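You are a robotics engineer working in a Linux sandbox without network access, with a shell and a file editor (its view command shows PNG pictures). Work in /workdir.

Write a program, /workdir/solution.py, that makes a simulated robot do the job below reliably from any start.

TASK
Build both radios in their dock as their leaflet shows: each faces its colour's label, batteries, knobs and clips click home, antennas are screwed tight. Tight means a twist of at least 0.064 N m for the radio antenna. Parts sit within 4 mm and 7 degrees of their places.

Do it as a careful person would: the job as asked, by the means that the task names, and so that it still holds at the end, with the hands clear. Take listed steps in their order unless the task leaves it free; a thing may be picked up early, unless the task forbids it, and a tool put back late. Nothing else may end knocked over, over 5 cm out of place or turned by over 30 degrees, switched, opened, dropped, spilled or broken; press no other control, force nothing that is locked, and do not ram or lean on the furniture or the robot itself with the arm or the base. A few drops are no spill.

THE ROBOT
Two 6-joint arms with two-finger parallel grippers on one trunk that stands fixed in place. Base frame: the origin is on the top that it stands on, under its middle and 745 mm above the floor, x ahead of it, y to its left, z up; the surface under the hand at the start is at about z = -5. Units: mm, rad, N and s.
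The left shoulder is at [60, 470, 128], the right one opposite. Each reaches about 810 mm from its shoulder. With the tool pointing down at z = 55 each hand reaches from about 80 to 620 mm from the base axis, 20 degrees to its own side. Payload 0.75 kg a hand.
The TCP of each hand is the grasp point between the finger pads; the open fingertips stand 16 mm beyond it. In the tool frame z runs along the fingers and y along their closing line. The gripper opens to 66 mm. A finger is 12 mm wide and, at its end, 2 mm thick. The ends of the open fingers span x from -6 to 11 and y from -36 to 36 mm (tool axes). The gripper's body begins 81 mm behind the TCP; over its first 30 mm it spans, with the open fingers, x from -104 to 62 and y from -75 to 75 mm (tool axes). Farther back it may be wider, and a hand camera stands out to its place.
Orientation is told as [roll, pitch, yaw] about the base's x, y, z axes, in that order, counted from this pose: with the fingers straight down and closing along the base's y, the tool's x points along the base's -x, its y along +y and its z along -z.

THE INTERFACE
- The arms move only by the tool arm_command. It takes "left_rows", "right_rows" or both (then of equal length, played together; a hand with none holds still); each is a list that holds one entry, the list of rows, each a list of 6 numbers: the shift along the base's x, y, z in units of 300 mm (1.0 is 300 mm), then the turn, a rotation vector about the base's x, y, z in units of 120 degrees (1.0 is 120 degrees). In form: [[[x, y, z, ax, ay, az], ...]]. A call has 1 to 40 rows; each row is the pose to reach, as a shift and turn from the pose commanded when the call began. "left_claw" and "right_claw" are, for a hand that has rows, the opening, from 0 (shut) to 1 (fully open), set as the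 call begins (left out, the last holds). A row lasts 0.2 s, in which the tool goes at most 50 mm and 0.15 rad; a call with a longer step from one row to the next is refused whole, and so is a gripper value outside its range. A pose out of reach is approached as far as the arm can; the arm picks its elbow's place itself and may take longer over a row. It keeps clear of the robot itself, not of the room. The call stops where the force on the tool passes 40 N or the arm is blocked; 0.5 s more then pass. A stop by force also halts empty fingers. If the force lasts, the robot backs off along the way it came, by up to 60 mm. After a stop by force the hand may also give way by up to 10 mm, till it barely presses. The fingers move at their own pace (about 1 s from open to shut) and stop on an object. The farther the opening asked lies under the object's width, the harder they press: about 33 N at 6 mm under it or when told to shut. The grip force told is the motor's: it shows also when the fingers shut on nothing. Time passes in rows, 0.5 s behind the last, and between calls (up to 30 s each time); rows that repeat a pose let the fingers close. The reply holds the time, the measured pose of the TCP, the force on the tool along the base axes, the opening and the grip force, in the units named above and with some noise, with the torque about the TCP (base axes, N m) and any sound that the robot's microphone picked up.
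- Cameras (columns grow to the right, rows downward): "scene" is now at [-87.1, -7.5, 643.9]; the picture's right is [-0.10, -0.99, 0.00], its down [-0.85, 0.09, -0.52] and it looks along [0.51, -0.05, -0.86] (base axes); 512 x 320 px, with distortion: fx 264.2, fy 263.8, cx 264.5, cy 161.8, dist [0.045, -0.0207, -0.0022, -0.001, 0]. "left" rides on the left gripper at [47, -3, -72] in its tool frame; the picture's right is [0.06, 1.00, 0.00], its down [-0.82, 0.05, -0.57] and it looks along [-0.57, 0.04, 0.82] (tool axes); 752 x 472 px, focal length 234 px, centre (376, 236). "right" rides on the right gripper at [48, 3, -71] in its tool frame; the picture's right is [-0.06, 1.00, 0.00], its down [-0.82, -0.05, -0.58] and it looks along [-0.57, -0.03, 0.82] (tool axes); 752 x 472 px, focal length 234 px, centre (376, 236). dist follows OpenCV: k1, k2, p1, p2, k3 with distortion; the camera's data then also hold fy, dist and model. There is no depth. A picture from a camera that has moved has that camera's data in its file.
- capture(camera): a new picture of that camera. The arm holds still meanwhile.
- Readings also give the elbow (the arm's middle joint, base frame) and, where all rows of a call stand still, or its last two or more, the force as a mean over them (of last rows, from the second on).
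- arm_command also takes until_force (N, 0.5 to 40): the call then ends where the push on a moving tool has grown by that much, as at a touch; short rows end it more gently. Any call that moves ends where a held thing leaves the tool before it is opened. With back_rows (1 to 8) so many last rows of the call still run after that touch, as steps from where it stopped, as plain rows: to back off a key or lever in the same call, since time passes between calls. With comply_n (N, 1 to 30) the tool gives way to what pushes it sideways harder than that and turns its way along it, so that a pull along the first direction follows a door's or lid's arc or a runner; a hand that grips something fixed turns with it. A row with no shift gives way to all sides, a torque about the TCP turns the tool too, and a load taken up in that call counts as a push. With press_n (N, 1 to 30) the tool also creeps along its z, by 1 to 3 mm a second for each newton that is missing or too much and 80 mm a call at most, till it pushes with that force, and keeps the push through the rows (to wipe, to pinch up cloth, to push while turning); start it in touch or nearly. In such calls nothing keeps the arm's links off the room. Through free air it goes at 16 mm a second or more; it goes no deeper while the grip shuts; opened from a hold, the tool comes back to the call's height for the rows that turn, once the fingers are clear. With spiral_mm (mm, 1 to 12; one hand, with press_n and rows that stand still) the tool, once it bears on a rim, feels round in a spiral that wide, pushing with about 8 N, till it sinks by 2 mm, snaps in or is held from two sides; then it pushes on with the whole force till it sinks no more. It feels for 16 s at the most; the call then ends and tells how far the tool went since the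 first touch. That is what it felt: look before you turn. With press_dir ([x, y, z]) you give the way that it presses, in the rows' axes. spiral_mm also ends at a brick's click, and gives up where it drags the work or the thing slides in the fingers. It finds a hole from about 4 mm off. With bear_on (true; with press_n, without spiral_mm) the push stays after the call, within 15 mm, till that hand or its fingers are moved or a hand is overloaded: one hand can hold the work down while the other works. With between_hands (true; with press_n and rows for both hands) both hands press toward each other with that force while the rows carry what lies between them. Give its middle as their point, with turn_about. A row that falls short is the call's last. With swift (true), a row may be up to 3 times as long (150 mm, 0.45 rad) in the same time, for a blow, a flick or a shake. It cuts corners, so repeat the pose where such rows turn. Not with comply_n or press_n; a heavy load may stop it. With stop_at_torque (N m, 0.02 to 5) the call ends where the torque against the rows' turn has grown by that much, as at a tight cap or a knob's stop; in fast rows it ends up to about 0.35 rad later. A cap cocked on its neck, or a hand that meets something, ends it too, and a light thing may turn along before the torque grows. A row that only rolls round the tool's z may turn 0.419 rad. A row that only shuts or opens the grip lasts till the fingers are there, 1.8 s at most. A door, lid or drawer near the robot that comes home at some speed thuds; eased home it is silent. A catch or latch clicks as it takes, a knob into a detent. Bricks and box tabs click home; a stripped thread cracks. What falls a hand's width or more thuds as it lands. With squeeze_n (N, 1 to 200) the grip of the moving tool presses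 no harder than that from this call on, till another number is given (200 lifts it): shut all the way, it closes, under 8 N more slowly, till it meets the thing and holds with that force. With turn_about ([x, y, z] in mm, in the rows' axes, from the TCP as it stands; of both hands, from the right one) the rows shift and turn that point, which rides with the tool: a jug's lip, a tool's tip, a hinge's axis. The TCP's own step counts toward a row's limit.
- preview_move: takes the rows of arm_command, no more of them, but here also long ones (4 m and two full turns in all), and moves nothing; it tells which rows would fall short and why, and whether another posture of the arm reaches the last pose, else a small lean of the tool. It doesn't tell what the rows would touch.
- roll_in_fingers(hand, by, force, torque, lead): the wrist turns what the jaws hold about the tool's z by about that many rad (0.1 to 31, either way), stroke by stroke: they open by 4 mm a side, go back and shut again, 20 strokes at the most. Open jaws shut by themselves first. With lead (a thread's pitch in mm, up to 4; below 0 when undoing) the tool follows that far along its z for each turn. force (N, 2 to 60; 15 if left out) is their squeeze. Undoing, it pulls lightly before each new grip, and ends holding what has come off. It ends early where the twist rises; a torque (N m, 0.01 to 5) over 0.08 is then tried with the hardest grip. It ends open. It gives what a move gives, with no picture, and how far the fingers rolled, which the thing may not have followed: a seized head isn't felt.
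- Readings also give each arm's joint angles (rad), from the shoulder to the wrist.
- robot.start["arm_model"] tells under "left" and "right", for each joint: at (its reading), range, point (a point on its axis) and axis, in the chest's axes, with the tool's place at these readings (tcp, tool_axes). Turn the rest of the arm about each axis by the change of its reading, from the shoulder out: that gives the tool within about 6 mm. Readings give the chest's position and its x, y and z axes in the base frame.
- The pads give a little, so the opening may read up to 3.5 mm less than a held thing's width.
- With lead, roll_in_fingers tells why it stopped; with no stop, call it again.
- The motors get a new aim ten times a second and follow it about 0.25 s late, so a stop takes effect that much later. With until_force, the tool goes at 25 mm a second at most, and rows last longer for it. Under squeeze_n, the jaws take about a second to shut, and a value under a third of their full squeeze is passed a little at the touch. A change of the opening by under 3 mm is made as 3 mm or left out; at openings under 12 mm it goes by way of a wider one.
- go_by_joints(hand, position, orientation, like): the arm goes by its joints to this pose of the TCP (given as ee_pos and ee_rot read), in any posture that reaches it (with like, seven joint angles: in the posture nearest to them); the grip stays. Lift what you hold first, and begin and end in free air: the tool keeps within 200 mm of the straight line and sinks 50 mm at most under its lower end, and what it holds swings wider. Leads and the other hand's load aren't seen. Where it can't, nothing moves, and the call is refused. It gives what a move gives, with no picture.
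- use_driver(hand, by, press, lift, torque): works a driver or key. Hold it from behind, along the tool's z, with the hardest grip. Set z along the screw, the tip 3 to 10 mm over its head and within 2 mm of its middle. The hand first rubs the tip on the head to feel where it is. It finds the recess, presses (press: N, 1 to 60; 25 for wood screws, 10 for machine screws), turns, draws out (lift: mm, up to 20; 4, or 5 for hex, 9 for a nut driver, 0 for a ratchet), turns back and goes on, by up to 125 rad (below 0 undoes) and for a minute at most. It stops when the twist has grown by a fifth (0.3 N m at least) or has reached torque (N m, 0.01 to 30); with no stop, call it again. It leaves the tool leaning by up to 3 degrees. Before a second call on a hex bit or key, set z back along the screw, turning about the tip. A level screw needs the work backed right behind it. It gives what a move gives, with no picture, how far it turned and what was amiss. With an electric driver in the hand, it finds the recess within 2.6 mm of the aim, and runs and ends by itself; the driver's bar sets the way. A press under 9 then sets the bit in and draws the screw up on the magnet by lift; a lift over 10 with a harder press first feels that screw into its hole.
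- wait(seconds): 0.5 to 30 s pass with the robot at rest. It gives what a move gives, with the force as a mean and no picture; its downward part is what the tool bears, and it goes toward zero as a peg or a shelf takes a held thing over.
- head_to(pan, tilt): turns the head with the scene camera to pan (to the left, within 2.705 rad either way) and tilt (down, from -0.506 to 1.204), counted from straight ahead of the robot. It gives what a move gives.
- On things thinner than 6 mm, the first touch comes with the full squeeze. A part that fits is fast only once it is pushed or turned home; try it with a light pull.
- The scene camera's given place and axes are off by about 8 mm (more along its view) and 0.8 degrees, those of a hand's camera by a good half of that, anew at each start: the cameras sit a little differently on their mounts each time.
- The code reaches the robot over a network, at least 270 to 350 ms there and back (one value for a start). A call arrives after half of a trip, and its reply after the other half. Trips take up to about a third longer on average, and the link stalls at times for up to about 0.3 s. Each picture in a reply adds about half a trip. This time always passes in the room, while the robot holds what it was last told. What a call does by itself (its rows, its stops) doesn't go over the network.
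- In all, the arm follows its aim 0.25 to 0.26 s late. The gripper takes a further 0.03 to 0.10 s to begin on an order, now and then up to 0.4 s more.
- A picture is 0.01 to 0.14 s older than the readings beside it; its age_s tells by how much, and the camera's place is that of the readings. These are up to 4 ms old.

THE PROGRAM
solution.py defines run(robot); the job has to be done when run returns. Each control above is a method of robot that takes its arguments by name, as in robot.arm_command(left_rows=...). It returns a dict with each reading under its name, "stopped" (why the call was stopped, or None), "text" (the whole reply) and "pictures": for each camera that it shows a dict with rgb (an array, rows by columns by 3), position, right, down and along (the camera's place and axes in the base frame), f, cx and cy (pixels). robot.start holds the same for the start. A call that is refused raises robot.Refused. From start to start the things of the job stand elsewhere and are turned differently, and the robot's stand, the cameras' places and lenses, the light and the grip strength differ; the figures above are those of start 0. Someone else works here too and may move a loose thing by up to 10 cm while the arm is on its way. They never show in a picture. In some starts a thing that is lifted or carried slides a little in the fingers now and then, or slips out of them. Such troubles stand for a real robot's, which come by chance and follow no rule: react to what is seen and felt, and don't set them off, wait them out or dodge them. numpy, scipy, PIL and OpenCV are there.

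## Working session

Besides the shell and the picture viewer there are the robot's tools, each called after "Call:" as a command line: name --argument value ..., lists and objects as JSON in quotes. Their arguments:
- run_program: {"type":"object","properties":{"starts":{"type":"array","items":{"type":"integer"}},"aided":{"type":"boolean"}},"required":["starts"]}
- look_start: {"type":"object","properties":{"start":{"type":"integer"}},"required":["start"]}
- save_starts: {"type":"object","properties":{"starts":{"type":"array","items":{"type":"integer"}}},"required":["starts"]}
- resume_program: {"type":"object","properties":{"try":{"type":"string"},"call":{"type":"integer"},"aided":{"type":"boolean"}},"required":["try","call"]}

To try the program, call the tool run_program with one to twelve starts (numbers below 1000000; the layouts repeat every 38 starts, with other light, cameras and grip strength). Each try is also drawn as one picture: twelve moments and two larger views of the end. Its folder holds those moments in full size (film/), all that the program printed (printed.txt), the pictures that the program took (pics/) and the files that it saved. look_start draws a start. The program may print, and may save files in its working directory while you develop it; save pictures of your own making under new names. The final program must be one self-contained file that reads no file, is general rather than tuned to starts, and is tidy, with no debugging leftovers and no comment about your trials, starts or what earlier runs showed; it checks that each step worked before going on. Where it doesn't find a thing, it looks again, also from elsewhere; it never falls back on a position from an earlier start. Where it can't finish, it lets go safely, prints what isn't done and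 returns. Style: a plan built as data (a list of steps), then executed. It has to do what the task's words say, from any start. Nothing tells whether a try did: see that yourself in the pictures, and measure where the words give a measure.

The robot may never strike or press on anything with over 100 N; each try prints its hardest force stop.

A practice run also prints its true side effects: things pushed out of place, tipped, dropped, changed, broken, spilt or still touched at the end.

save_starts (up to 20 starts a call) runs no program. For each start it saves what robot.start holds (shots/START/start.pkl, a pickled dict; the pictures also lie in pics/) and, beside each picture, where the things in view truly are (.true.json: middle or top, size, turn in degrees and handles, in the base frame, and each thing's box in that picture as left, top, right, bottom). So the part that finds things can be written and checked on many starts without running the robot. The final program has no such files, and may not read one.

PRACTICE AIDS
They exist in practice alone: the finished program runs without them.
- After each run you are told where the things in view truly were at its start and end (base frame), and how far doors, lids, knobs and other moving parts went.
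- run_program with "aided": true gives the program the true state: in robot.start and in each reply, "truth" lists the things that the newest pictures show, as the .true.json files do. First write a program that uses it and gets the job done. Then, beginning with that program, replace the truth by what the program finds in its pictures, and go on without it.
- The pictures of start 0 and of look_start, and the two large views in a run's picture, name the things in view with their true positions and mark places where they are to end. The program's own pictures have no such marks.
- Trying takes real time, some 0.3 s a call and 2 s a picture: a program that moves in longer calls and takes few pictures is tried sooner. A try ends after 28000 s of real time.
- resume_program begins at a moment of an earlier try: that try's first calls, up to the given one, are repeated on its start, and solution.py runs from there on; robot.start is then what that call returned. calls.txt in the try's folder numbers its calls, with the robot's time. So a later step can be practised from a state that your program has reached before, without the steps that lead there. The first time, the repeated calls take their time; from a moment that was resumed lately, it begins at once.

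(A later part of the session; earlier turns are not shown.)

View /workdir/runs/048_start3437/film.png

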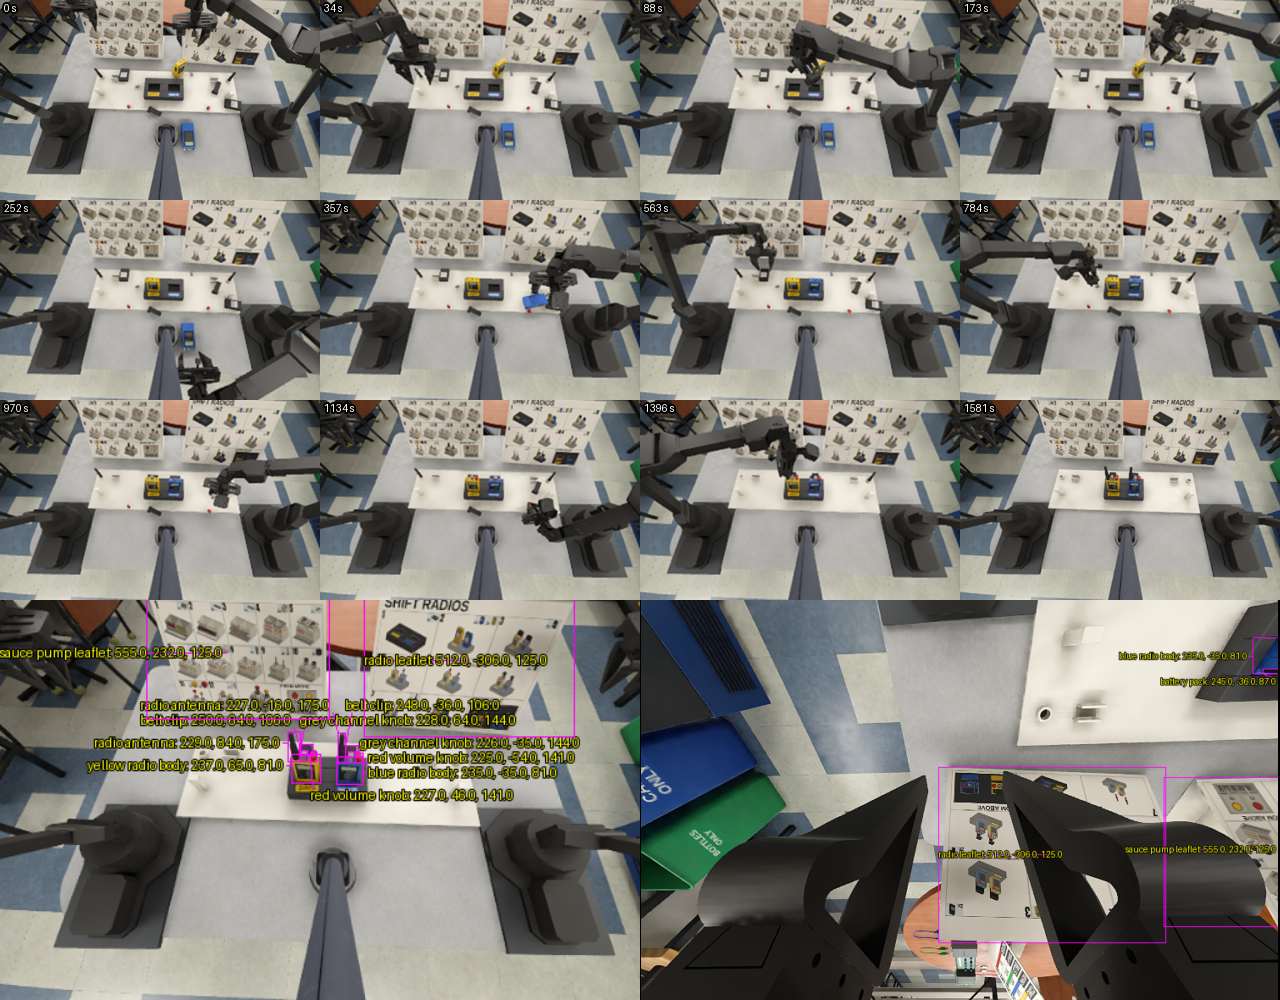

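View /workdir/runs/048_start3427/film.png

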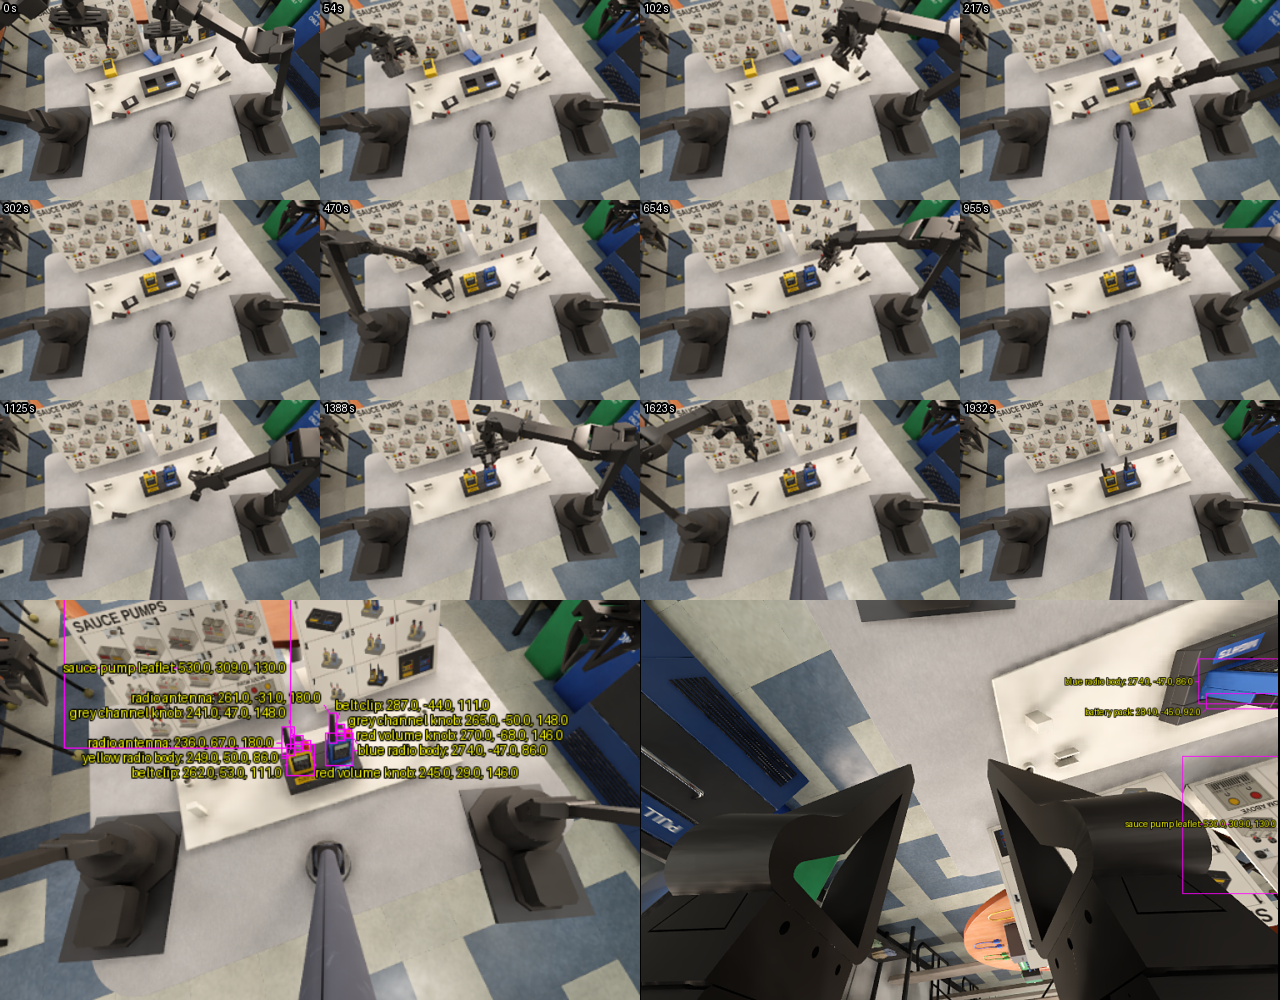

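Call:
run_program --starts '[3441,3442,3443,3444,3445,3446,3447,4596]'

```text
start 3441: the program ran to its end; ended at 1578 s after 740 calls; force stops 1, the hardest at 40 N; side effects: none; picture: runs/049_start3441/film.png
truly, at the start (base frame, mm): yellow radio body middle [413.0, -78.0, 65.0], turned -87.0 degrees; blue radio body middle [286.0, -393.0, 65.0], turned 73.0 degrees; battery pack middle [308.0, 189.0, 14.0], turned 135.0 degrees; grey channel knob middle [421.0, 161.0, 13.0], turned 30.0 degrees; red volume knob middle [178.0, 330.0, 5.0], turned -115.0 degrees; belt clip middle [412.0, 201.0, 7.0], turned -102.0 degrees; radio antenna middle [369.0, 322.0, 49.0], turned -90.0 degrees; battery pack middle [280.0, -249.0, 14.0], turned -85.0 degrees; grey channel knob middle [199.0, -5.0, 13.0], turned 147.0 degrees; red volume knob middle [456.0, -196.0, 3.0], turned -89.0 degrees; belt clip middle [295.0, -188.0, 10.0], turned -54.0 degrees; radio antenna middle [369.0, -368.0, 49.0], turned -90.0 degrees; twin radio dock middle [299.0, -23.0, 27.0], turned -90.0 degrees; white parts board middle [309.0, -23.0, 32.0], turned -90.0 degrees; radio leaflet middle [579.0, -322.0, 129.0], turned -90.0 degrees; sauce pump leaflet middle [613.0, 202.0, 129.0], turned -90.0 degrees
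truly, at the end (base frame, mm): yellow radio body middle [299.0, 27.0, 85.0], turned -92.0 degrees; blue radio body middle [299.0, -73.0, 85.0], turned -92.0 degrees; battery pack middle [310.0, 27.0, 91.0], turned -91.0 degrees; grey channel knob middle [290.0, 26.0, 147.0], turned -3.0 degrees; red volume knob middle [290.0, 8.0, 145.0], turned 167.0 degrees; belt clip middle [312.0, 27.0, 110.0], turned -91.0 degrees; radio antenna middle [291.0, 46.0, 179.0], turned -76.0 degrees; battery pack middle [310.0, -73.0, 91.0], turned -92.0 degrees; grey channel knob middle [290.0, -74.0, 147.0], turned 105.0 degrees; red volume knob middle [289.0, -92.0, 145.0], turned -30.0 degrees; belt clip middle [312.0, -74.0, 110.0], turned -92.0 degrees; radio antenna middle [290.0, -54.0, 179.0], turned 133.0 degrees; radio leaflet middle [579.0, -322.0, 129.0], turned -90.0 degrees
Setback: the red knob lies the other way round.
Setback: the clip missed its seat.
Setback: the clip did not click home.
An antenna is tight at 0.102 N m.
An antenna is tight at 0.145 N m.
Both radios are built.

start 3442: the program ran to its end; ended at 1482 s after 658 calls; force stops 0; side effects: none; picture: runs/049_start3442/film.png
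truly, at the start (base frame, mm): yellow radio body middle [248.0, 118.0, 61.0], turned 85.0 degrees; blue radio body middle [267.0, -171.0, 61.0], turned 175.0 degrees; battery pack middle [217.0, 234.0, 10.0], turned 88.0 degrees; grey channel knob middle [466.0, 16.0, -1.0], turned 12.0 degrees; red volume knob middle [173.0, 278.0, -1.0], turned 93.0 degrees; belt clip middle [337.0, 156.0, 6.0], turned -109.0 degrees; radio antenna middle [369.0, 328.0, 45.0], turned -85.0 degrees; battery pack middle [278.0, -238.0, 10.0], turned -176.0 degrees; red volume knob middle [364.0, -267.0, 11.0], turned 63.0 degrees; belt clip middle [255.0, -395.0, 2.0], turned 70.0 degrees; radio antenna middle [423.0, -360.0, 45.0], turned -85.0 degrees; twin radio dock middle [326.0, -21.0, 23.0], turned -85.0 degrees; white parts board middle [336.0, -21.0, 28.0], turned -85.0 degrees; sauce pump leaflet middle [621.0, 228.0, 125.0], turned -85.0 degrees; radio leaflet middle [661.0, -268.0, 125.0], turned -86.0 degrees
truly, at the end (base frame, mm): yellow radio body middle [322.0, 28.0, 81.0], turned -88.0 degrees; blue radio body middle [329.0, -71.0, 81.0], turned -85.0 degrees; battery pack middle [334.0, 29.0, 87.0], turned -87.0 degrees; grey channel knob middle [313.0, 27.0, 144.0], turned 160.0 degrees; red volume knob middle [314.0, 9.0, 141.0], turned 147.0 degrees; belt clip middle [335.0, 29.0, 106.0], turned -87.0 degrees; radio antenna middle [312.0, 47.0, 175.0], turned -31.0 degrees; battery pack middle [339.0, -71.0, 87.0], turned -86.0 degrees; grey channel knob middle [320.0, -73.0, 144.0], turned -58.0 degrees; red volume knob middle [322.0, -91.0, 141.0], turned -88.0 degrees; belt clip middle [342.0, -70.0, 106.0], turned -86.0 degrees; radio antenna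 middle [319.0, -53.0, 175.0], turned 143.0 degrees
Setback: the part is not in the fingers.
Setback: the antenna is not where it was.
An antenna is tight at 0.147 N m.
An antenna is tight at 0.173 N m.
Both radios are built.

start 3443: the program ran to its end; ended at 1493 s after 711 calls; force stops 0; side effects: none; picture: runs/049_start3443/film.png
truly, at the start (base frame, mm): yellow radio body middle [414.0, -89.0, 63.0], turned -74.0 degrees; blue radio body middle [175.0, -241.0, 63.0], turned 109.0 degrees; battery pack middle [315.0, 281.0, 12.0], turned -87.0 degrees; grey channel knob middle [230.0, 206.0, 11.0], turned -177.0 degrees; red volume knob middle [316.0, 180.0, 12.0], turned -110.0 degrees; belt clip middle [286.0, 375.0, 6.0], turned 45.0 degrees; radio antenna middle [380.0, 345.0, 46.0], turned -93.0 degrees; battery pack middle [412.0, 41.0, 12.0], turned 94.0 degrees; grey channel knob middle [337.0, -199.0, 11.0], turned 90.0 degrees; red volume knob middle [272.0, -174.0, 12.0], turned 92.0 degrees; belt clip middle [389.0, -29.0, 7.0], turned 154.0 degrees; radio antenna middle [342.0, -344.0, 46.0], turned -93.0 degrees; twin radio dock middle [291.0, 4.0, 25.0], turned -93.0 degrees; white parts board middle [301.0, 4.0, 30.0], turned -93.0 degrees; radio leaflet middle [569.0, -256.0, 126.0], turned -98.0 degrees; sauce pump leaflet middle [617.0, 212.0, 126.0], turned -93.0 degrees
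truly, at the end (base frame, mm): yellow radio body middle [293.0, 54.0, 83.0], turned -95.0 degrees; blue radio body middle [288.0, -46.0, 83.0], turned -95.0 degrees; battery pack middle [304.0, 53.0, 89.0], turned -94.0 degrees; grey channel knob middle [284.0, 54.0, 145.0], turned 158.0 degrees; red volume knob middle [283.0, 35.0, 143.0], turned -161.0 degrees; belt clip middle [306.0, 53.0, 107.0], turned -94.0 degrees; radio antenna middle [286.0, 74.0, 177.0], turned -139.0 degrees; battery pack middle [299.0, -47.0, 89.0], turned -95.0 degrees; grey channel knob middle [279.0, -46.0, 145.0], turned -34.0 degrees; red volume knob middle [277.0, -64.0, 143.0], turned -28.0 degrees; belt clip middle [301.0, -47.0, 107.0], turned -95.0 degrees; radio antenna middle [281.0, -26.0, 177.0], turned 42.0 degrees; radio leaflet middle [569.0, -256.0, 126.0], turned -98.0 degrees
An antenna is tight at 0.183 N m.
An antenna is tight at 0.170 N m.
Both radios are built.

start 3444: the program ran to its end; ended at 1416 s after 637 calls; force stops 0; side effects: none; picture: runs/049_start3444/film.png
truly, at the start (base frame, mm): yellow radio body middle [340.0, 130.0, 63.0], turned -82.0 degrees; blue radio body middle [338.0, -280.0, 63.0], turned 73.0 degrees; battery pack middle [213.0, 23.0, 12.0], turned -38.0 degrees; grey channel knob middle [443.0, -57.0, 11.0], turned -9.0 degrees; red volume knob middle [427.0, 298.0, 12.0], turned 51.0 degrees; belt clip middle [279.0, 196.0, 7.0], turned -179.0 degrees; radio antenna middle [408.0, 268.0, 46.0], turned -94.0 degrees; battery pack middle [427.0, -296.0, 12.0], turned 63.0 degrees; grey channel knob middle [178.0, -362.0, 1.0], turned -180.0 degrees; red volume knob middle [267.0, -443.0, 12.0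], turned 51.0 degrees; belt clip middle [202.0, -177.0, 1.0], turned -114.0 degrees; radio antenna middle [366.0, -420.0, 46.0], turned -94.0 degrees; twin radio dock middle [317.0, -72.0, 25.0], turned -94.0 degrees; white parts board middle [327.0, -72.0, 30.0], turned -94.0 degrees; sauce pump leaflet middle [644.0, 134.0, 126.0], turned -94.0 degrees; radio leaflet middle [601.0, -324.0, 126.0], turned -94.0 degrees
truly, at the end (base frame, mm): yellow radio body middle [319.0, -23.0, 83.0], turned -93.0 degrees; blue radio body middle [313.0, -122.0, 83.0], turned -94.0 degrees; battery pack middle [330.0, -23.0, 89.0], turned -94.0 degrees; grey channel knob middle [310.0, -23.0, 145.0], turned -105.0 degrees; red volume knob middle [309.0, -42.0, 142.0], turned -105.0 degrees; belt clip middle [332.0, -23.0, 107.0], turned -94.0 degrees; radio antenna middle [311.0, -3.0, 176.0], turned -109.0 degrees; battery pack middle [323.0, -123.0, 89.0], turned -94.0 degrees; grey channel knob middle [304.0, -123.0, 145.0], turned -108.0 degrees; red volume knob middle [303.0, -141.0, 142.0], turned 20.0 degrees; belt clip middle [326.0, -123.0, 107.0], turned -94.0 degrees; radio antenna middle [305.0, -103.0, 176.0], turned -79.0 degrees; radio leaflet middle [601.0, -324.0, 126.0], turned -94.0 degrees
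An antenna is tight at 0.156 N m.
An antenna is tight at 0.179 N m.
Both radios are built.

start 3445: the program ran to its end; ended at 1474 s after 649 calls; force stops 0; side effects: none; picture: runs/049_start3445/film.png
truly, at the start (base frame, mm): yellow radio body middle [189.0, 207.0, 65.0], turned 41.0 degrees; blue radio body middle [162.0, -337.0, 61.0], turned 130.0 degrees; battery pack middle [356.0, 183.0, 12.0], turned 109.0 degrees; grey channel knob middle [121.0, -115.0, 3.0], turned -157.0 degrees; red volume knob middle [79.0, 237.0, 3.0], turned 92.0 degrees; belt clip middle [319.0, 246.0, 10.0], turned -6.0 degrees; radio antenna middle [259.0, 349.0, 49.0], turned -81.0 degrees; battery pack middle [358.0, 49.0, 14.0], turned -45.0 degrees; grey channel knob middle [130.0, 107.0, 13.0], turned 177.0 degrees; red volume knob middle [288.0, -367.0, 15.0], turned 50.0 degrees; belt clip middle [344.0, -41.0, 10.0], turned 174.0 degrees; radio antenna middle [368.0, -332.0, 49.0], turned -81.0 degrees; twin radio dock middle [244.0, -3.0, 27.0], turned -81.0 degrees; white parts board middle [254.0, -1.0, 32.0], turned -81.0 degrees; sauce pump leaflet middle [518.0, 269.0, 129.0], turned -81.0 degrees; radio leaflet middle [569.0, -221.0, 129.0], turned -74.0 degrees
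truly, at the end (base frame, mm): yellow radio body middle [236.0, 47.0, 85.0], turned -83.0 degrees; blue radio body middle [251.0, -52.0, 85.0], turned -81.0 degrees; battery pack middle [248.0, 48.0, 91.0], turned -82.0 degrees; grey channel knob middle [243.0, -55.0, 147.0], turned -145.0 degrees; red volume knob middle [230.0, 26.0, 145.0], turned 33.0 degrees; belt clip middle [249.0, 49.0, 110.0], turned -83.0 degrees; radio antenna middle [225.0, 65.0, 179.0], turned -161.0 degrees; battery pack middle [262.0, -51.0, 91.0], turned -80.0 degrees; grey channel knob middle [227.0, 45.0, 147.0], turned 145.0 degrees; red volume knob middle [246.0, -73.0, 145.0], turned 34.0 degrees; belt clip middle [264.0, -50.0, 110.0], turned -80.0 degrees; radio antenna middle [239.0, -35.0, 179.0], turned -80.0 degrees; sauce pump leaflet middle [518.0, 269.0, 129.0], turned -81.0 degrees; radio leaflet middle [569.0, -221.0, 129.0], turned -74.0 degrees
Setback: the grey knob is not where it was.
An antenna is tight at 0.127 N m.
An antenna is tight at 0.150 N m.
Both radios are built.

start 3446: the program ran to its end; ended at 1557 s after 646 calls; force stops 0; side effects: none; picture: runs/049_start3446/film.png
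truly, at the start (base frame, mm): yellow radio body middle [-13.0, 116.0, 27.0], turned -38.0 degrees; blue radio body middle [211.0, -260.0, 68.0], turned 128.0 degrees; battery pack middle [114.0, 2.0, 17.0], turned -157.0 degrees; grey channel knob middle [281.0, 400.0, 6.0], turned -20.0 degrees; red volume knob middle [199.0, 259.0, 17.0], turned -156.0 degrees; belt clip middle [163.0, 336.0, 12.0], turned 161.0 degrees; radio antenna middle [208.0, 344.0, 51.0], turned -77.0 degrees; battery pack middle [358.0, -92.0, 17.0], turned -176.0 degrees; grey channel knob middle [298.0, -397.0, 6.0], turned -93.0 degrees; red volume knob middle [136.0, -205.0, 6.0], turned 102.0 degrees; belt clip middle [131.0, -105.0, 9.0], turned 70.0 degrees; radio antenna middle [358.0, -330.0, 51.0], turned -77.0 degrees; sauce pump leaflet middle [472.0, 279.0, 132.0], turned -77.0 degrees; radio leaflet middle [556.0, -183.0, 132.0], turned -77.0 degrees
truly, at the end (base frame, mm): yellow radio body middle [203.0, 41.0, 88.0], turned -80.0 degrees; blue radio body middle [225.0, -58.0, 88.0], turned -77.0 degrees; battery pack middle [214.0, 43.0, 94.0], turned -80.0 degrees; grey channel knob middle [195.0, 38.0, 150.0], turned -19.0 degrees; red volume knob middle [198.0, 20.0, 148.0], turned -67.0 degrees; belt clip middle [216.0, 43.0, 112.0], turned -80.0 degrees; radio antenna middle [191.0, 58.0, 182.0], turned 101.0 degrees; battery pack middle [235.0, -56.0, 94.0], turned -77.0 degrees; grey channel knob middle [216.0, -61.0, 150.0], turned 98.0 degrees; red volume knob middle [220.0, -79.0, 148.0], turned 153.0 degrees; belt clip middle [237.0, -55.0, 112.0], turned -78.0 degrees; radio antenna middle [212.0, -41.0, 182.0], turned -30.0 degrees; sauce pump leaflet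 middle [472.0, 279.0, 132.0], turned -77.0 degrees
Setback: the yellow body is not where it was.
Setback: the clip has turned in the fingers.
An antenna is tight at 0.158 N m.
An antenna is tight at 0.114 N m.
Both radios are built.

start 3447: the program ran to its end; ended at 1173 s after 544 calls; force stops 0; side effects: none; picture: runs/049_start3447/film.png
truly, at the start (base frame, mm): yellow radio body middle [377.0, 64.0, 63.0], turned 2.0 degrees; blue radio body middle [258.0, -313.0, 63.0], turned 18.0 degrees; battery pack middle [245.0, 343.0, 12.0], turned 139.0 degrees; grey channel knob middle [341.0, 156.0, 11.0], turned -35.0 degrees; red volume knob middle [388.0, -49.0, 12.0], turned 1.0 degrees; belt clip middle [260.0, 186.0, 7.0], turned 53.0 degrees; radio antenna middle [299.0, 324.0, 46.0], turned -82.0 degrees; battery pack middle [457.0, -373.0, 12.0], turned 9.0 degrees; grey channel knob middle [415.0, -118.0, 11.0], turned -45.0 degrees; red volume knob middle [380.0, -88.0, 12.0], turned 55.0 degrees; belt clip middle [191.0, -176.0, 3.0], turned 118.0 degrees; radio antenna middle [400.0, -359.0, 46.0], turned -82.0 degrees; twin radio dock middle [280.0, -28.0, 25.0], turned -82.0 degrees; white parts board middle [290.0, -26.0, 30.0], turned -82.0 degrees; sauce pump leaflet middle [558.0, 240.0, 126.0], turned -82.0 degrees; radio leaflet middle [615.0, -263.0, 126.0], turned -78.0 degrees
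truly, at the end (base frame, mm): yellow radio body middle [273.0, 22.0, 83.0], turned -84.0 degrees; blue radio body middle [287.0, -77.0, 83.0], turned -84.0 degrees; battery pack middle [283.0, 23.0, 89.0], turned -83.0 degrees; grey channel knob middle [264.0, 20.0, 145.0], turned -12.0 degrees; red volume knob middle [266.0, 1.0, 142.0], turned -106.0 degrees; belt clip middle [286.0, 23.0, 107.0], turned -83.0 degrees; radio antenna middle [262.0, 39.0, 176.0], turned -68.0 degrees; battery pack middle [298.0, -76.0, 89.0], turned -84.0 degrees; grey channel knob middle [278.0, -79.0, 145.0], turned -34.0 degrees; red volume knob middle [280.0, -98.0, 142.0], turned -6.0 degrees; belt clip middle [300.0, -76.0, 107.0], turned -84.0 degrees; radio antenna middle [276.0, -59.0, 176.0], turned -173.0 degrees; sauce pump leaflet middle [558.0, 240.0, 126.0], turned -82.0 degrees
An antenna is tight at 0.170 N m.
An antenna is tight at 0.177 N m.
Both radios are built.

start 4596: the program ran to its end; ended at 2047 s after 919 calls; force stops 1, the hardest at 42 N; side effects: none; picture: runs/049_start4596/film.png
truly, at the start (base frame, mm): yellow radio body middle [213.0, 212.0, 69.0], turned -37.0 degrees; blue radio body middle [109.0, -173.0, 69.0], turned -125.0 degrees; battery pack middle [252.0, 292.0, 18.0], turned -147.0 degrees; grey channel knob middle [174.0, 123.0, 17.0], turned 26.0 degrees; red volume knob middle [352.0, 72.0, 18.0], turned 132.0 degrees; belt clip middle [289.0, 194.0, 13.0], turned -8.0 degrees; radio antenna middle [373.0, 337.0, 52.0], turned -101.0 degrees; battery pack middle [273.0, -210.0, 18.0], turned -119.0 degrees; grey channel knob middle [95.0, -321.0, 17.0], turned 12.0 degrees; belt clip middle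 [148.0, -357.0, 13.0], turned -106.0 degrees; radio antenna middle [247.0, -341.0, 52.0], turned -101.0 degrees; radio leaflet middle [484.0, -300.0, 132.0], turned -101.0 degrees; sauce pump leaflet middle [590.0, 174.0, 132.0], turned -101.0 degrees
truly, at the end (base frame, mm): yellow radio body middle [250.0, 58.0, 89.0], turned -101.0 degrees; blue radio body middle [232.0, -39.0, 89.0], turned -101.0 degrees; battery pack middle [260.0, 56.0, 95.0], turned -101.0 degrees; grey channel knob middle [241.0, 59.0, 151.0], turned -78.0 degrees; red volume knob middle [237.0, 41.0, 148.0], turned 10.0 degrees; belt clip middle [263.0, 56.0, 113.0], turned -101.0 degrees; radio antenna middle [245.0, 79.0, 182.0], turned 14.0 degrees; battery pack middle [242.0, -41.0, 95.0], turned -101.0 degrees; grey channel knob middle [223.0, -39.0, 151.0], turned -57.0 degrees; red volume knob middle [219.0, -57.0, 148.0], turned 7.0 degrees; belt clip middle [244.0, -42.0, 113.0], turned -102.0 degrees; radio antenna middle [226.0, -19.0, 182.0], turned 138.0 degrees; radio leaflet middle [484.0, -300.0, 132.0], turned -101.0 degrees
Setback: the right arm was stopped in row 9 (right hand): the held thing left the tool; the commanded pose is now the measured one.
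Setback: the right arm was stopped in row 5 (right hand): the force on the tool passed its limit at 42 N (the readings are from after the stop); the commanded pose is now the measured one.
Setback: the antenna does not go into its place.
An antenna is tight at 0.157 N m.
An antenna is tight at 0.152 N m.
Both radios are built.
```

View /workdir/runs/049_start4596/film.png

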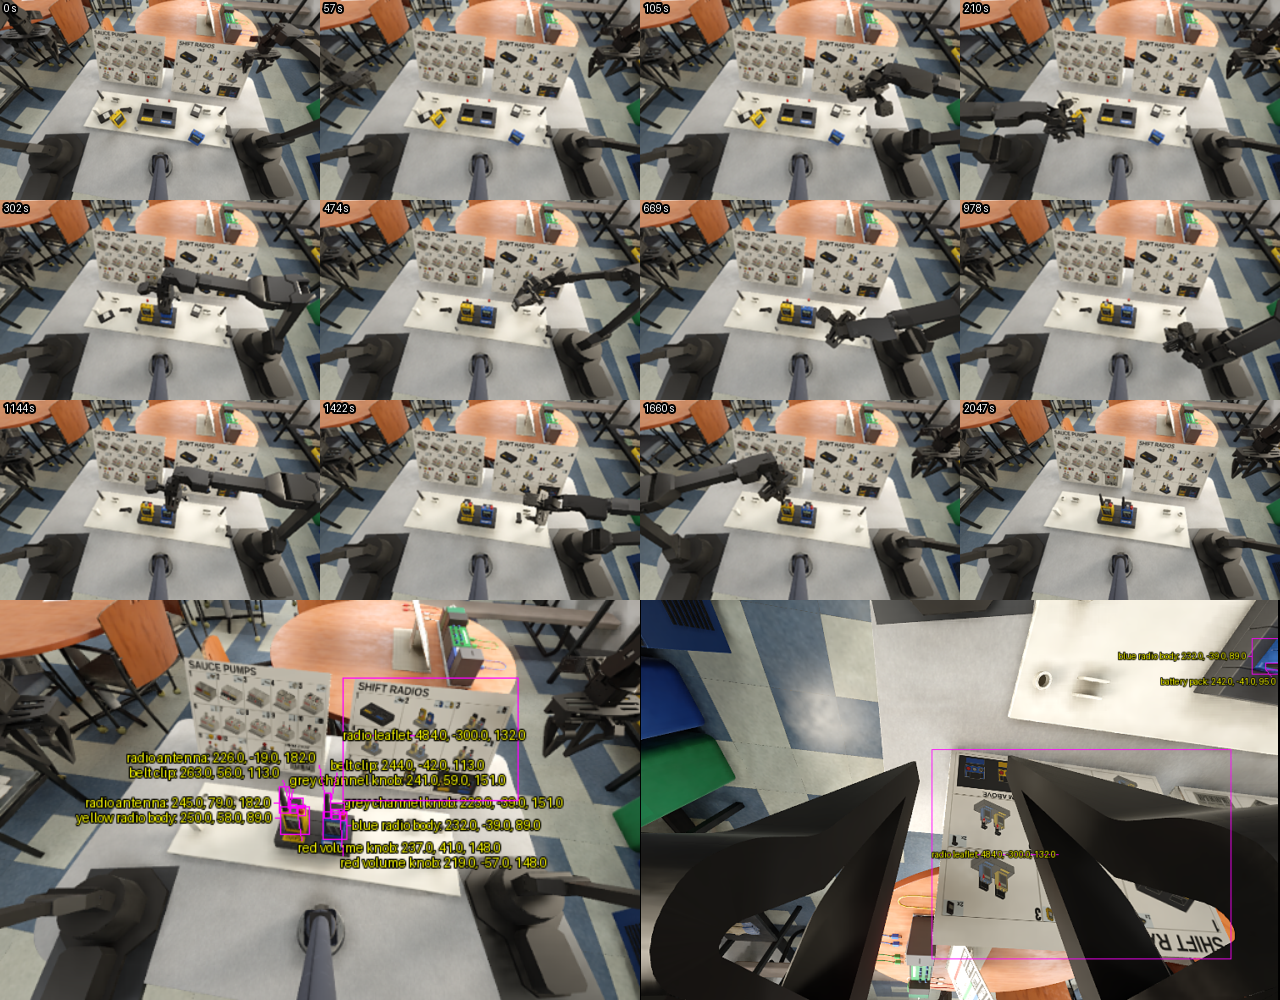

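View /workdir/runs/049_start3442/film.png

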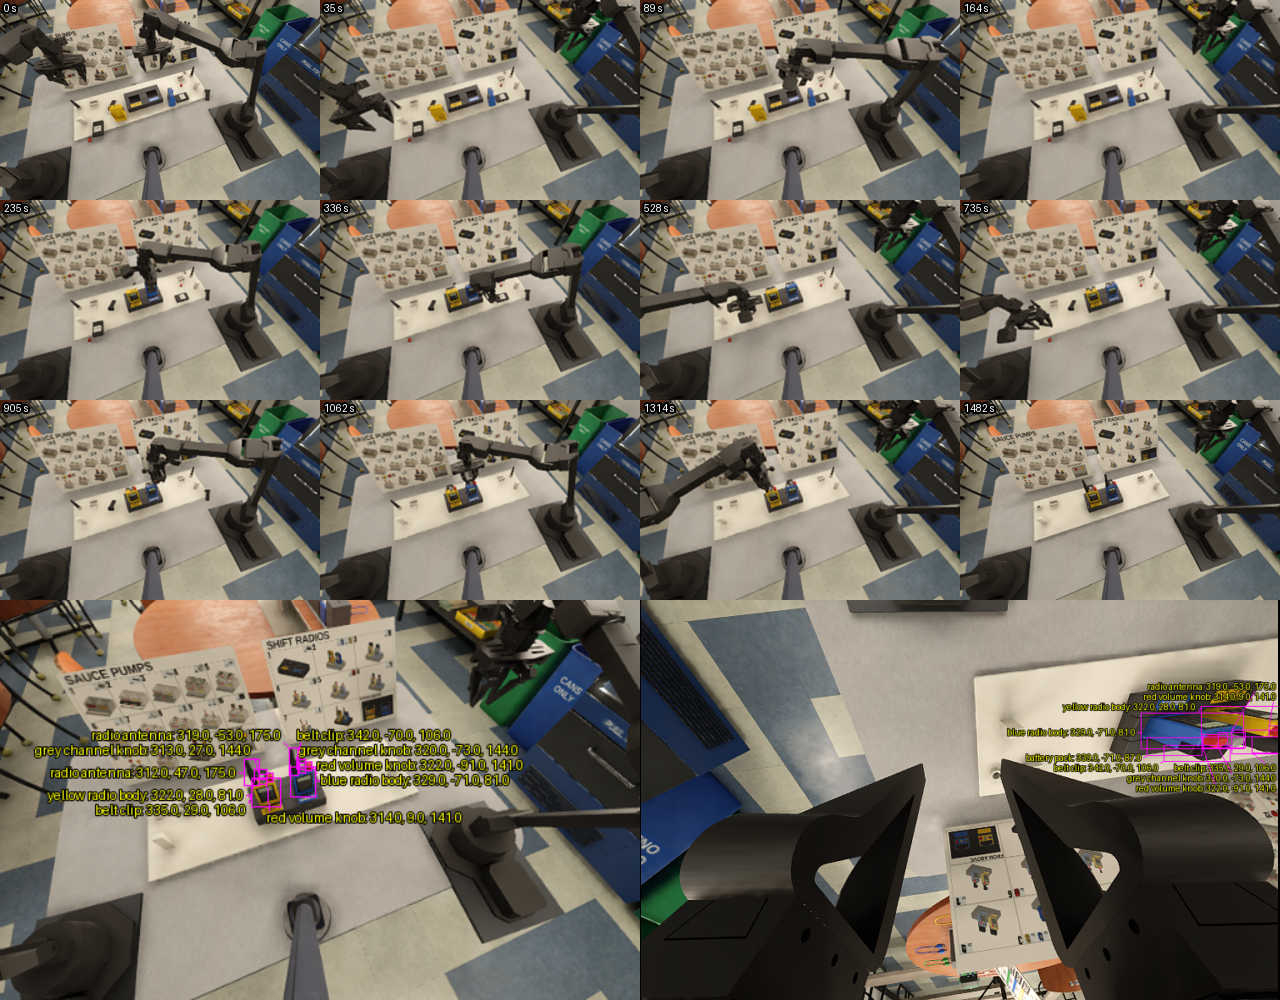

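```bash
cd /workdir; for r in 3441 3442 4596; do echo == $r; ls runs/049_start$r; ls runs/049_start$r/pics | wc -l; awk 'NF>4' runs/049_start$r/calls.txt | head -20; done; wc -l src/i_skills.py src/j_job.py; cat src/i_skills.py
```

```text
== 3441
calls.txt
film
film.png
pics
printed.txt
solution.py
254
== 3442
calls.txt
film
film.png
pics
printed.txt
solution.py
244
== 4596
calls.txt
film
film.png
pics
printed.txt
solution.py
314
  258 src/i_skills.py
  117 src/j_job.py
  375 total


# ---------------------------------------------------------------- handling parts

THREAD, TIGHT = 6 * np.pi, .09  # the turn of an antenna till it seats, and the twist to reach, in N m
PLAY_IN_DOCK = doubt((1, 1, .1), (.8, .6, 1.2))


def approach(bench, part, move):
    """Looks at a loose part from close by and brings the tool to it."""
    arm, part.pose = move.arm, move.start
    bench.reach(arm, backed(part.pose @ move.grip.pose, STAND_OFF), move.grip.opening)
    bench.confirm(part, bench.look(arm))
    tool = part.pose @ move.grip.pose
    near = arm.eased(backed(tool, 20))
    with bench.trying(tool):
        arm.slide(near)
        arm.trim(near, PINCH, 1.2, 3)
        arm.slide(tool, 7)
        arm.trim(tool, PINCH, 1.2)
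        if length(carry(arm.tool, PINCH) - carry(tool, PINCH)) > 5:
            raise Setback("the fingers did not get to the " + part.kind.name)


def holds(arm, move):
    return -4.5 < arm.gap - move.grip.width < 2


def check_hold(arm, move):
    if not holds(arm, move):
        raise Setback("the part is not in the fingers")


def take(bench, part, move):
    arm, grip = move.arm, move.grip
    approach(bench, part, move)
    arm.grip(0, squeeze_n=200)
    off = change(pose(PINCH), inv(arm.tool) @ part.pose @ grip.pose @ pose(PINCH)) * (1, 0, 1, .5, 1, 0)
    bench.views = []
    arm.load, arm.grasp = part, grip.pose @ pose(PINCH) @ inv(moved(pose(PINCH), off))
    trace("  gripped", arm.gap, off * [1, 1, 1, 57, 57, 57])  # DEBUG
    with bench.trying(arm.tool):
        check_hold(arm, move)
    arm.slide(lifted(arm.tool, 15), 8)
    clear = arm.eased(lifted(arm.tool, LIFT - 15))
    if hand_room(clear[None], hand_balls(arm.gap, part.shape, arm.grasp)[-1:], bench.leaflets)[0] > 0:
        arm.slide(clear)
    check_hold(arm, move)


def see_load(bench, arm, host=None, least_share=.35):
    """Measures how the load sits in the fingers and where its host stands.

    Returns the frame that turns a true pose of the tool into the pose that its readings then give.
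    """
    view, part = bench.look(arm), arm.load
    tool = view.pose @ inv(arm.model.mount())
    down, spread, fits = unit(-tool[2, :3] * (1, 0, 1)), doubt((.6, .3, .6), (1, 4, 1)), []
    spread[:3, :3] += 9 * np.outer(down, down)
    for turned, slid in itertools.product((0, -6, 6, -14, 14), (0, 3, 6, 9, 12, 16, -4)):
        part.pose = tool @ pose(PINCH + down * slid, rot(Y * turned * DEG)) @ pose(-PINCH) @ inv(arm.grasp)
        share = bench.refit(part, [view], tool @ pose(PINCH), spread, 8)
        off = change(tool @ pose(PINCH), part.pose @ arm.grasp @ pose(PINCH))
        fits.append((share - .006 * length(off[:3]) - (length(off[3:]) / (25 * DEG)) ** 2, share, part.pose))
        if share > .92 or (len(fits) > 6 and max(fit[1] for fit in fits) > .8):
            break
    _, share, part.pose = best_first(fits)[0]
    debug_view(bench, view, part, share, change(pose(PINCH), inv(tool) @ part.pose @ arm.grasp @ pose(PINCH)))  # DEBUG
    if share < least_share:
        raise Setback("the %s has turned in the fingers" % part.kind.name)
    arm.grasp = inv(part.pose) @ tool
    if host:
        share = bench.refit(host, [view], host.pose, PLAY_IN_DOCK)
        debug_view(bench, view, host, share)  # DEBUG
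    return arm.tool @ inv(tool)


def hover(bench, arm, frame, height):
    bench.reach(arm, lifted(frame, height) @ pose(Y * 8 * (arm.load.kind in (BATTERIES, CLIPS))) @ arm.grasp)


def let_go(arm, gap, push=0):
    """Opens the fingers, while the hand bears down with no more than the push, and draws them off."""
    arm.follow([arm.joints] * 2, push=push)
    if arm.load:
        arm.load.pose, arm.load.views = arm.tool @ inv(arm.grasp), []
    arm.load, tool = None, arm.tool
    arm.grip(gap)
    near, far = arm.eased(backed(tool, 20)), arm.eased(backed(tool, STAND_OFF))
    arm.follow(arm.paced([*arm.line(near), *arm.line(far, near)], 12))


def park(bench, part, move):
    """Puts the part down where it can be taken in a better way."""
    arm, hung = move.arm, any(np.allclose(move.end, hook) for hook in HOOKS)
    hover(bench, arm, move.end, 35)
    tool = see_load(bench, arm, least_share=.75 if hung else .35) @ move.end @ arm.grasp
    arm.slide(lifted(tool, 10), 8)
    arm.trim(lifted(tool, 10), PINCH, 1.2, 3)
    for push in (2, 4, 6):
        if arm.tool[2, 3] > tool[2, 3] + 1.2:
            arm.slide(tool, 4, push=push)
    trace("  parked", change(tool, arm.tool) * [1, 1, 1, 57, 57, 57], arm.force)  # DEBUG
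    let_go(arm, move.grip.opening)
    part.pose = move.end


def shove(bench, part, move):
    """Pushes the part along the ground with the shut fingers."""
    arm, way = move.arm, move.end @ inv(move.start)
    approach(bench, part, move)
    arm.slide(way @ part.pose @ move.grip.pose, 6, push=0)
    trace("  shoved", way[:3, 3], change(part.pose @ move.grip.pose, arm.tool)[:3], arm.force, arm.gap)  # DEBUG
    part.pose, part.views, bench.views = way @ part.pose, [], []
    let_go(arm, 0)


def free_hand(bench, part, move):
    """After a setback: puts down a part that is still held, and draws the fingers off."""
    arm = move.arm
    if arm.load:
        with suppress(Setback):
            check_hold(arm, move)
            arm.slide(arm.eased(lifted(arm.tool, 30)), 8)
            park(bench, part, move._replace(end=way_out(bench, part, move)))
            part.doubtful = True
    if arm.load:
        part.pose = arm.tool @ inv(arm.grasp)
        bench.forget(part)
        if arm.gap > 3:
            way = lifted(arm.tool, -np.arange(0, 400, 2)[:, None])
            room = hand_room(way, hand_balls(arm.gap, part.shape, arm.grasp), bench.things())
            arm.slide(way[np.argmax(room < 1)], push=0)
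    if arm.load or hand_room(arm.tool[None], hand_balls(arm.gap), bench.things())[0] < 10:
        let_go(arm, max(move.grip.opening, arm.gap + 6))


def sinks(arm, move, tool, enough):
    """Lowers the tool from this pose by degrees; returns whether it sank far enough before it met something."""
    for depth in np.arange(7, enough + 8, 2.5):
        arm.slide(lifted(tool, -depth), 4, push=0)
        check_hold(arm, move)
        sunk = tool[2, 3] - arm.tool[2, 3]
        trace("  entered", carry(arm.tool, PINCH) - carry(tool, PINCH), arm.force)  # DEBUG
        if sunk > enough or arm.snaps or depth - sunk > 5.5:
            break
    return sunk > enough or arm.snaps > 0


def feel_post(arm, home, step):
    """The height of the tool at which its load, held a little aside, stands on top of the post."""
    beside = lifted(pose(-5 * X) @ home, step.mouth)
    arm.slide(lifted(beside, 6), 8)
    arm.trim(lifted(beside, 5), inv(arm.grasp)[:3, 3], 1.2, 3)
    arm.slide(lifted(beside, -7), 4, push=2)
    trace("  post at", carry(arm.tool, PINCH) - carry(home, PINCH))  # DEBUG
    height = arm.tool[2, 3]
    arm.slide(lifted(beside, 6), 8)
    return height


def insert(bench, part, move, step):
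    """Lowers the part into its seat, feeling around for the mouth. Returns the tool's pose for the part at home."""
    arm, host = move.arm, bench.radios.get(step.side)
    arm.snaps, arm.pops, turn = 0, 0, inv(bench.seat(step)) @ move.end
    hover(bench, arm, move.end, step.mouth + (25 if host else 40))
    home = see_load(bench, arm, host) @ bench.seat(step) @ turn @ arm.grasp
    rim = feel_post(arm, home, step) if part.kind is ANTENNAS else np.inf
    for attempt in range(18):
        aside = pose(rot(Z * 2.4 * attempt) @ X * .65 * max(attempt - 1, 0) ** .5 + Y * step.back)
        arm.slide(aside @ lifted(home, step.mouth + 6), 8)
        if attempt % 3 == 0:
            home = see_load(bench, arm, host) @ bench.seat(step) @ turn @ arm.grasp
        arm.trim(aside @ lifted(home, step.mouth + 5), PINCH if part.kind is CLIPS else inv(arm.grasp)[:3, 3], .9, 3)
        if sinks(arm, move, aside @ lifted(home, step.mouth), np.clip(step.mouth / 3, 3, 5.5)):
            arm.slide(pose(-Y * step.back) @ home, 7, push=3)
            trace("  lowered", change(home, arm.tool) * [1, 1, 1, 57, 57, 57], arm.force, float(rim - arm.tool[2, 3]))  # DEBUG
            if arm.tool[2, 3] < rim - 2.7:
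                return pose(-Y * step.back) @ home
    raise Setback("the %s does not go into its place" % part.kind.name)


def set_down(bench, move, step, home):
    arm = move.arm
    for force in (6, 12):
        if arm.tool[2, 3] > home[2, 3] + 2.5:
            arm.slide(home, 4, push=force)
    if arm.tool[2, 3] > home[2, 3] + 9:
        raise Setback("the %s sticks on the dock's rim" % step.kind.name)
    let_go(arm, move.grip.opening)


def clicks(arm, tool, bias, count=1):
    """Presses down at this pose, harder and harder and against any drift, till so many clicks are heard."""
    aside = bias
    for force in (12, 20, 28, 30, 32, 34):
        if arm.clicks < count:
            arm.follow([arm.model.joints(pose(aside) @ tool)] * 4, push=force)
            aside = np.clip(aside + (carry(tool, PINCH) - carry(arm.tool, PINCH)) * (1, 1, 0), -7, 7)
            trace("  pressed", force, arm.clicks, change(tool, arm.tool) * [1, 1, 1, 57, 57, 57], arm.force)  # DEBUG
    return arm.clicks >= count


def press_on_top(bench, arm, step):
    """Presses a part that is in its seat with the shut fingertips."""
    view, host = bench.look(arm), bench.radios[step.side]
    bench.refit(host, [view], host.pose, PLAY_IN_DOCK)
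    seat = arm.model.camera(arm.joints) @ inv(view.pose) @ bench.seat(step)
    top = carry(seat, step.kind.shape.high * Z + 3 * step.back * Y)
    tools = arm.eased(pose(top, DOWN) @ SPINS @ pose((-PAD_X, 0, -TIP_Z)))
    tool = tools[access_costs(bench, arm, lifted(tools, 4), 0, 0, arm.load).argmin()]
    bench.reach(arm, lifted(tool, 35), 0)
    arm.trim(lifted(tool, 18), PINCH)
    arm.slide(tool, 4, push=3)
    clicks(arm, tool, -3 * step.back * Y, arm.clicks + 1)
    let_go(arm, 0)
    arm.grip(OPEN)


def click_home(bench, move, step, home):
    """Presses the part in and lets it go; a knob or clip that has not clicked has to be seen in its seat first."""
    arm = move.arm
    clicks(arm, home, -2 * step.back * Y)
    if not arm.snaps and step.kind is not BATTERIES:
        see_load(bench, arm, bench.radios[step.side])
        trace("  unclicked", arm.load.middle - carry(bench.seat(step), arm.load.shape.middle))  # DEBUG
        if length(arm.load.middle - carry(bench.seat(step), arm.load.shape.middle)) > 4.5:
            raise Setback("the %s missed its seat" % step.kind.name)
    let_go(arm, move.grip.opening, 5)


def screw_tight(bench, move, step, home):
    """Turns the antenna in, stroke by stroke; the light grip slips before the thread can come to harm."""
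    arm, neck, rolled = move.arm, bench.seat(step) @ pose(Z * 49), 0
    arm.follow([arm.joints] * 2, push=0)
    arm.load.pose, arm.load = bench.seat(step), None
    span = 2.75 if arm.joints[4] < 1.75 else 2.05
    while rolled < 2 * THREAD:
        arm.grip(28)
        arm.roll(-span - arm.joints[5], .35)
        upright = pose(neck[:3, 3], rot(swing(arm.tool[:3, 2], -neck[:3, 2])) @ arm.tool[:3, :3]) @ pose(-X * PAD_X / 3)
        view = bench.look(arm)
        arm.trim(arm.model.camera(arm.joints) @ inv(view.pose) @ upright, Z * 12, 1.1)
        arm.grip(0, squeeze_n=24)
        check_hold(arm, move)
        stopped = arm.roll(2 * span - .4, .25, stop_at_torque=TIGHT)
        rolled += max(arm.joints[5] + span, 2)
        trace("  stroke", rolled, "twist %.3f" % arm.twist, arm.force, arm.tool[:3, 3] - neck[:3, 3], arm.gap)  # DEBUG
        if holds(arm, move) and (stopped or arm.twist > TIGHT):
            twists = []
            for angle in (.3, .1, .1):
                arm.roll(angle, .06)
                twists.append(arm.twist * holds(arm, move))
            trace("  twists", np.array(twists) * 100)  # DEBUG
            if np.median(twists) > TIGHT and rolled > .85 * THREAD:
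                print("An antenna is tight at %.3f N m." % np.median(twists))
                return let_go(arm, 40, 4)
    raise Setback("the antenna does not come tight")
```

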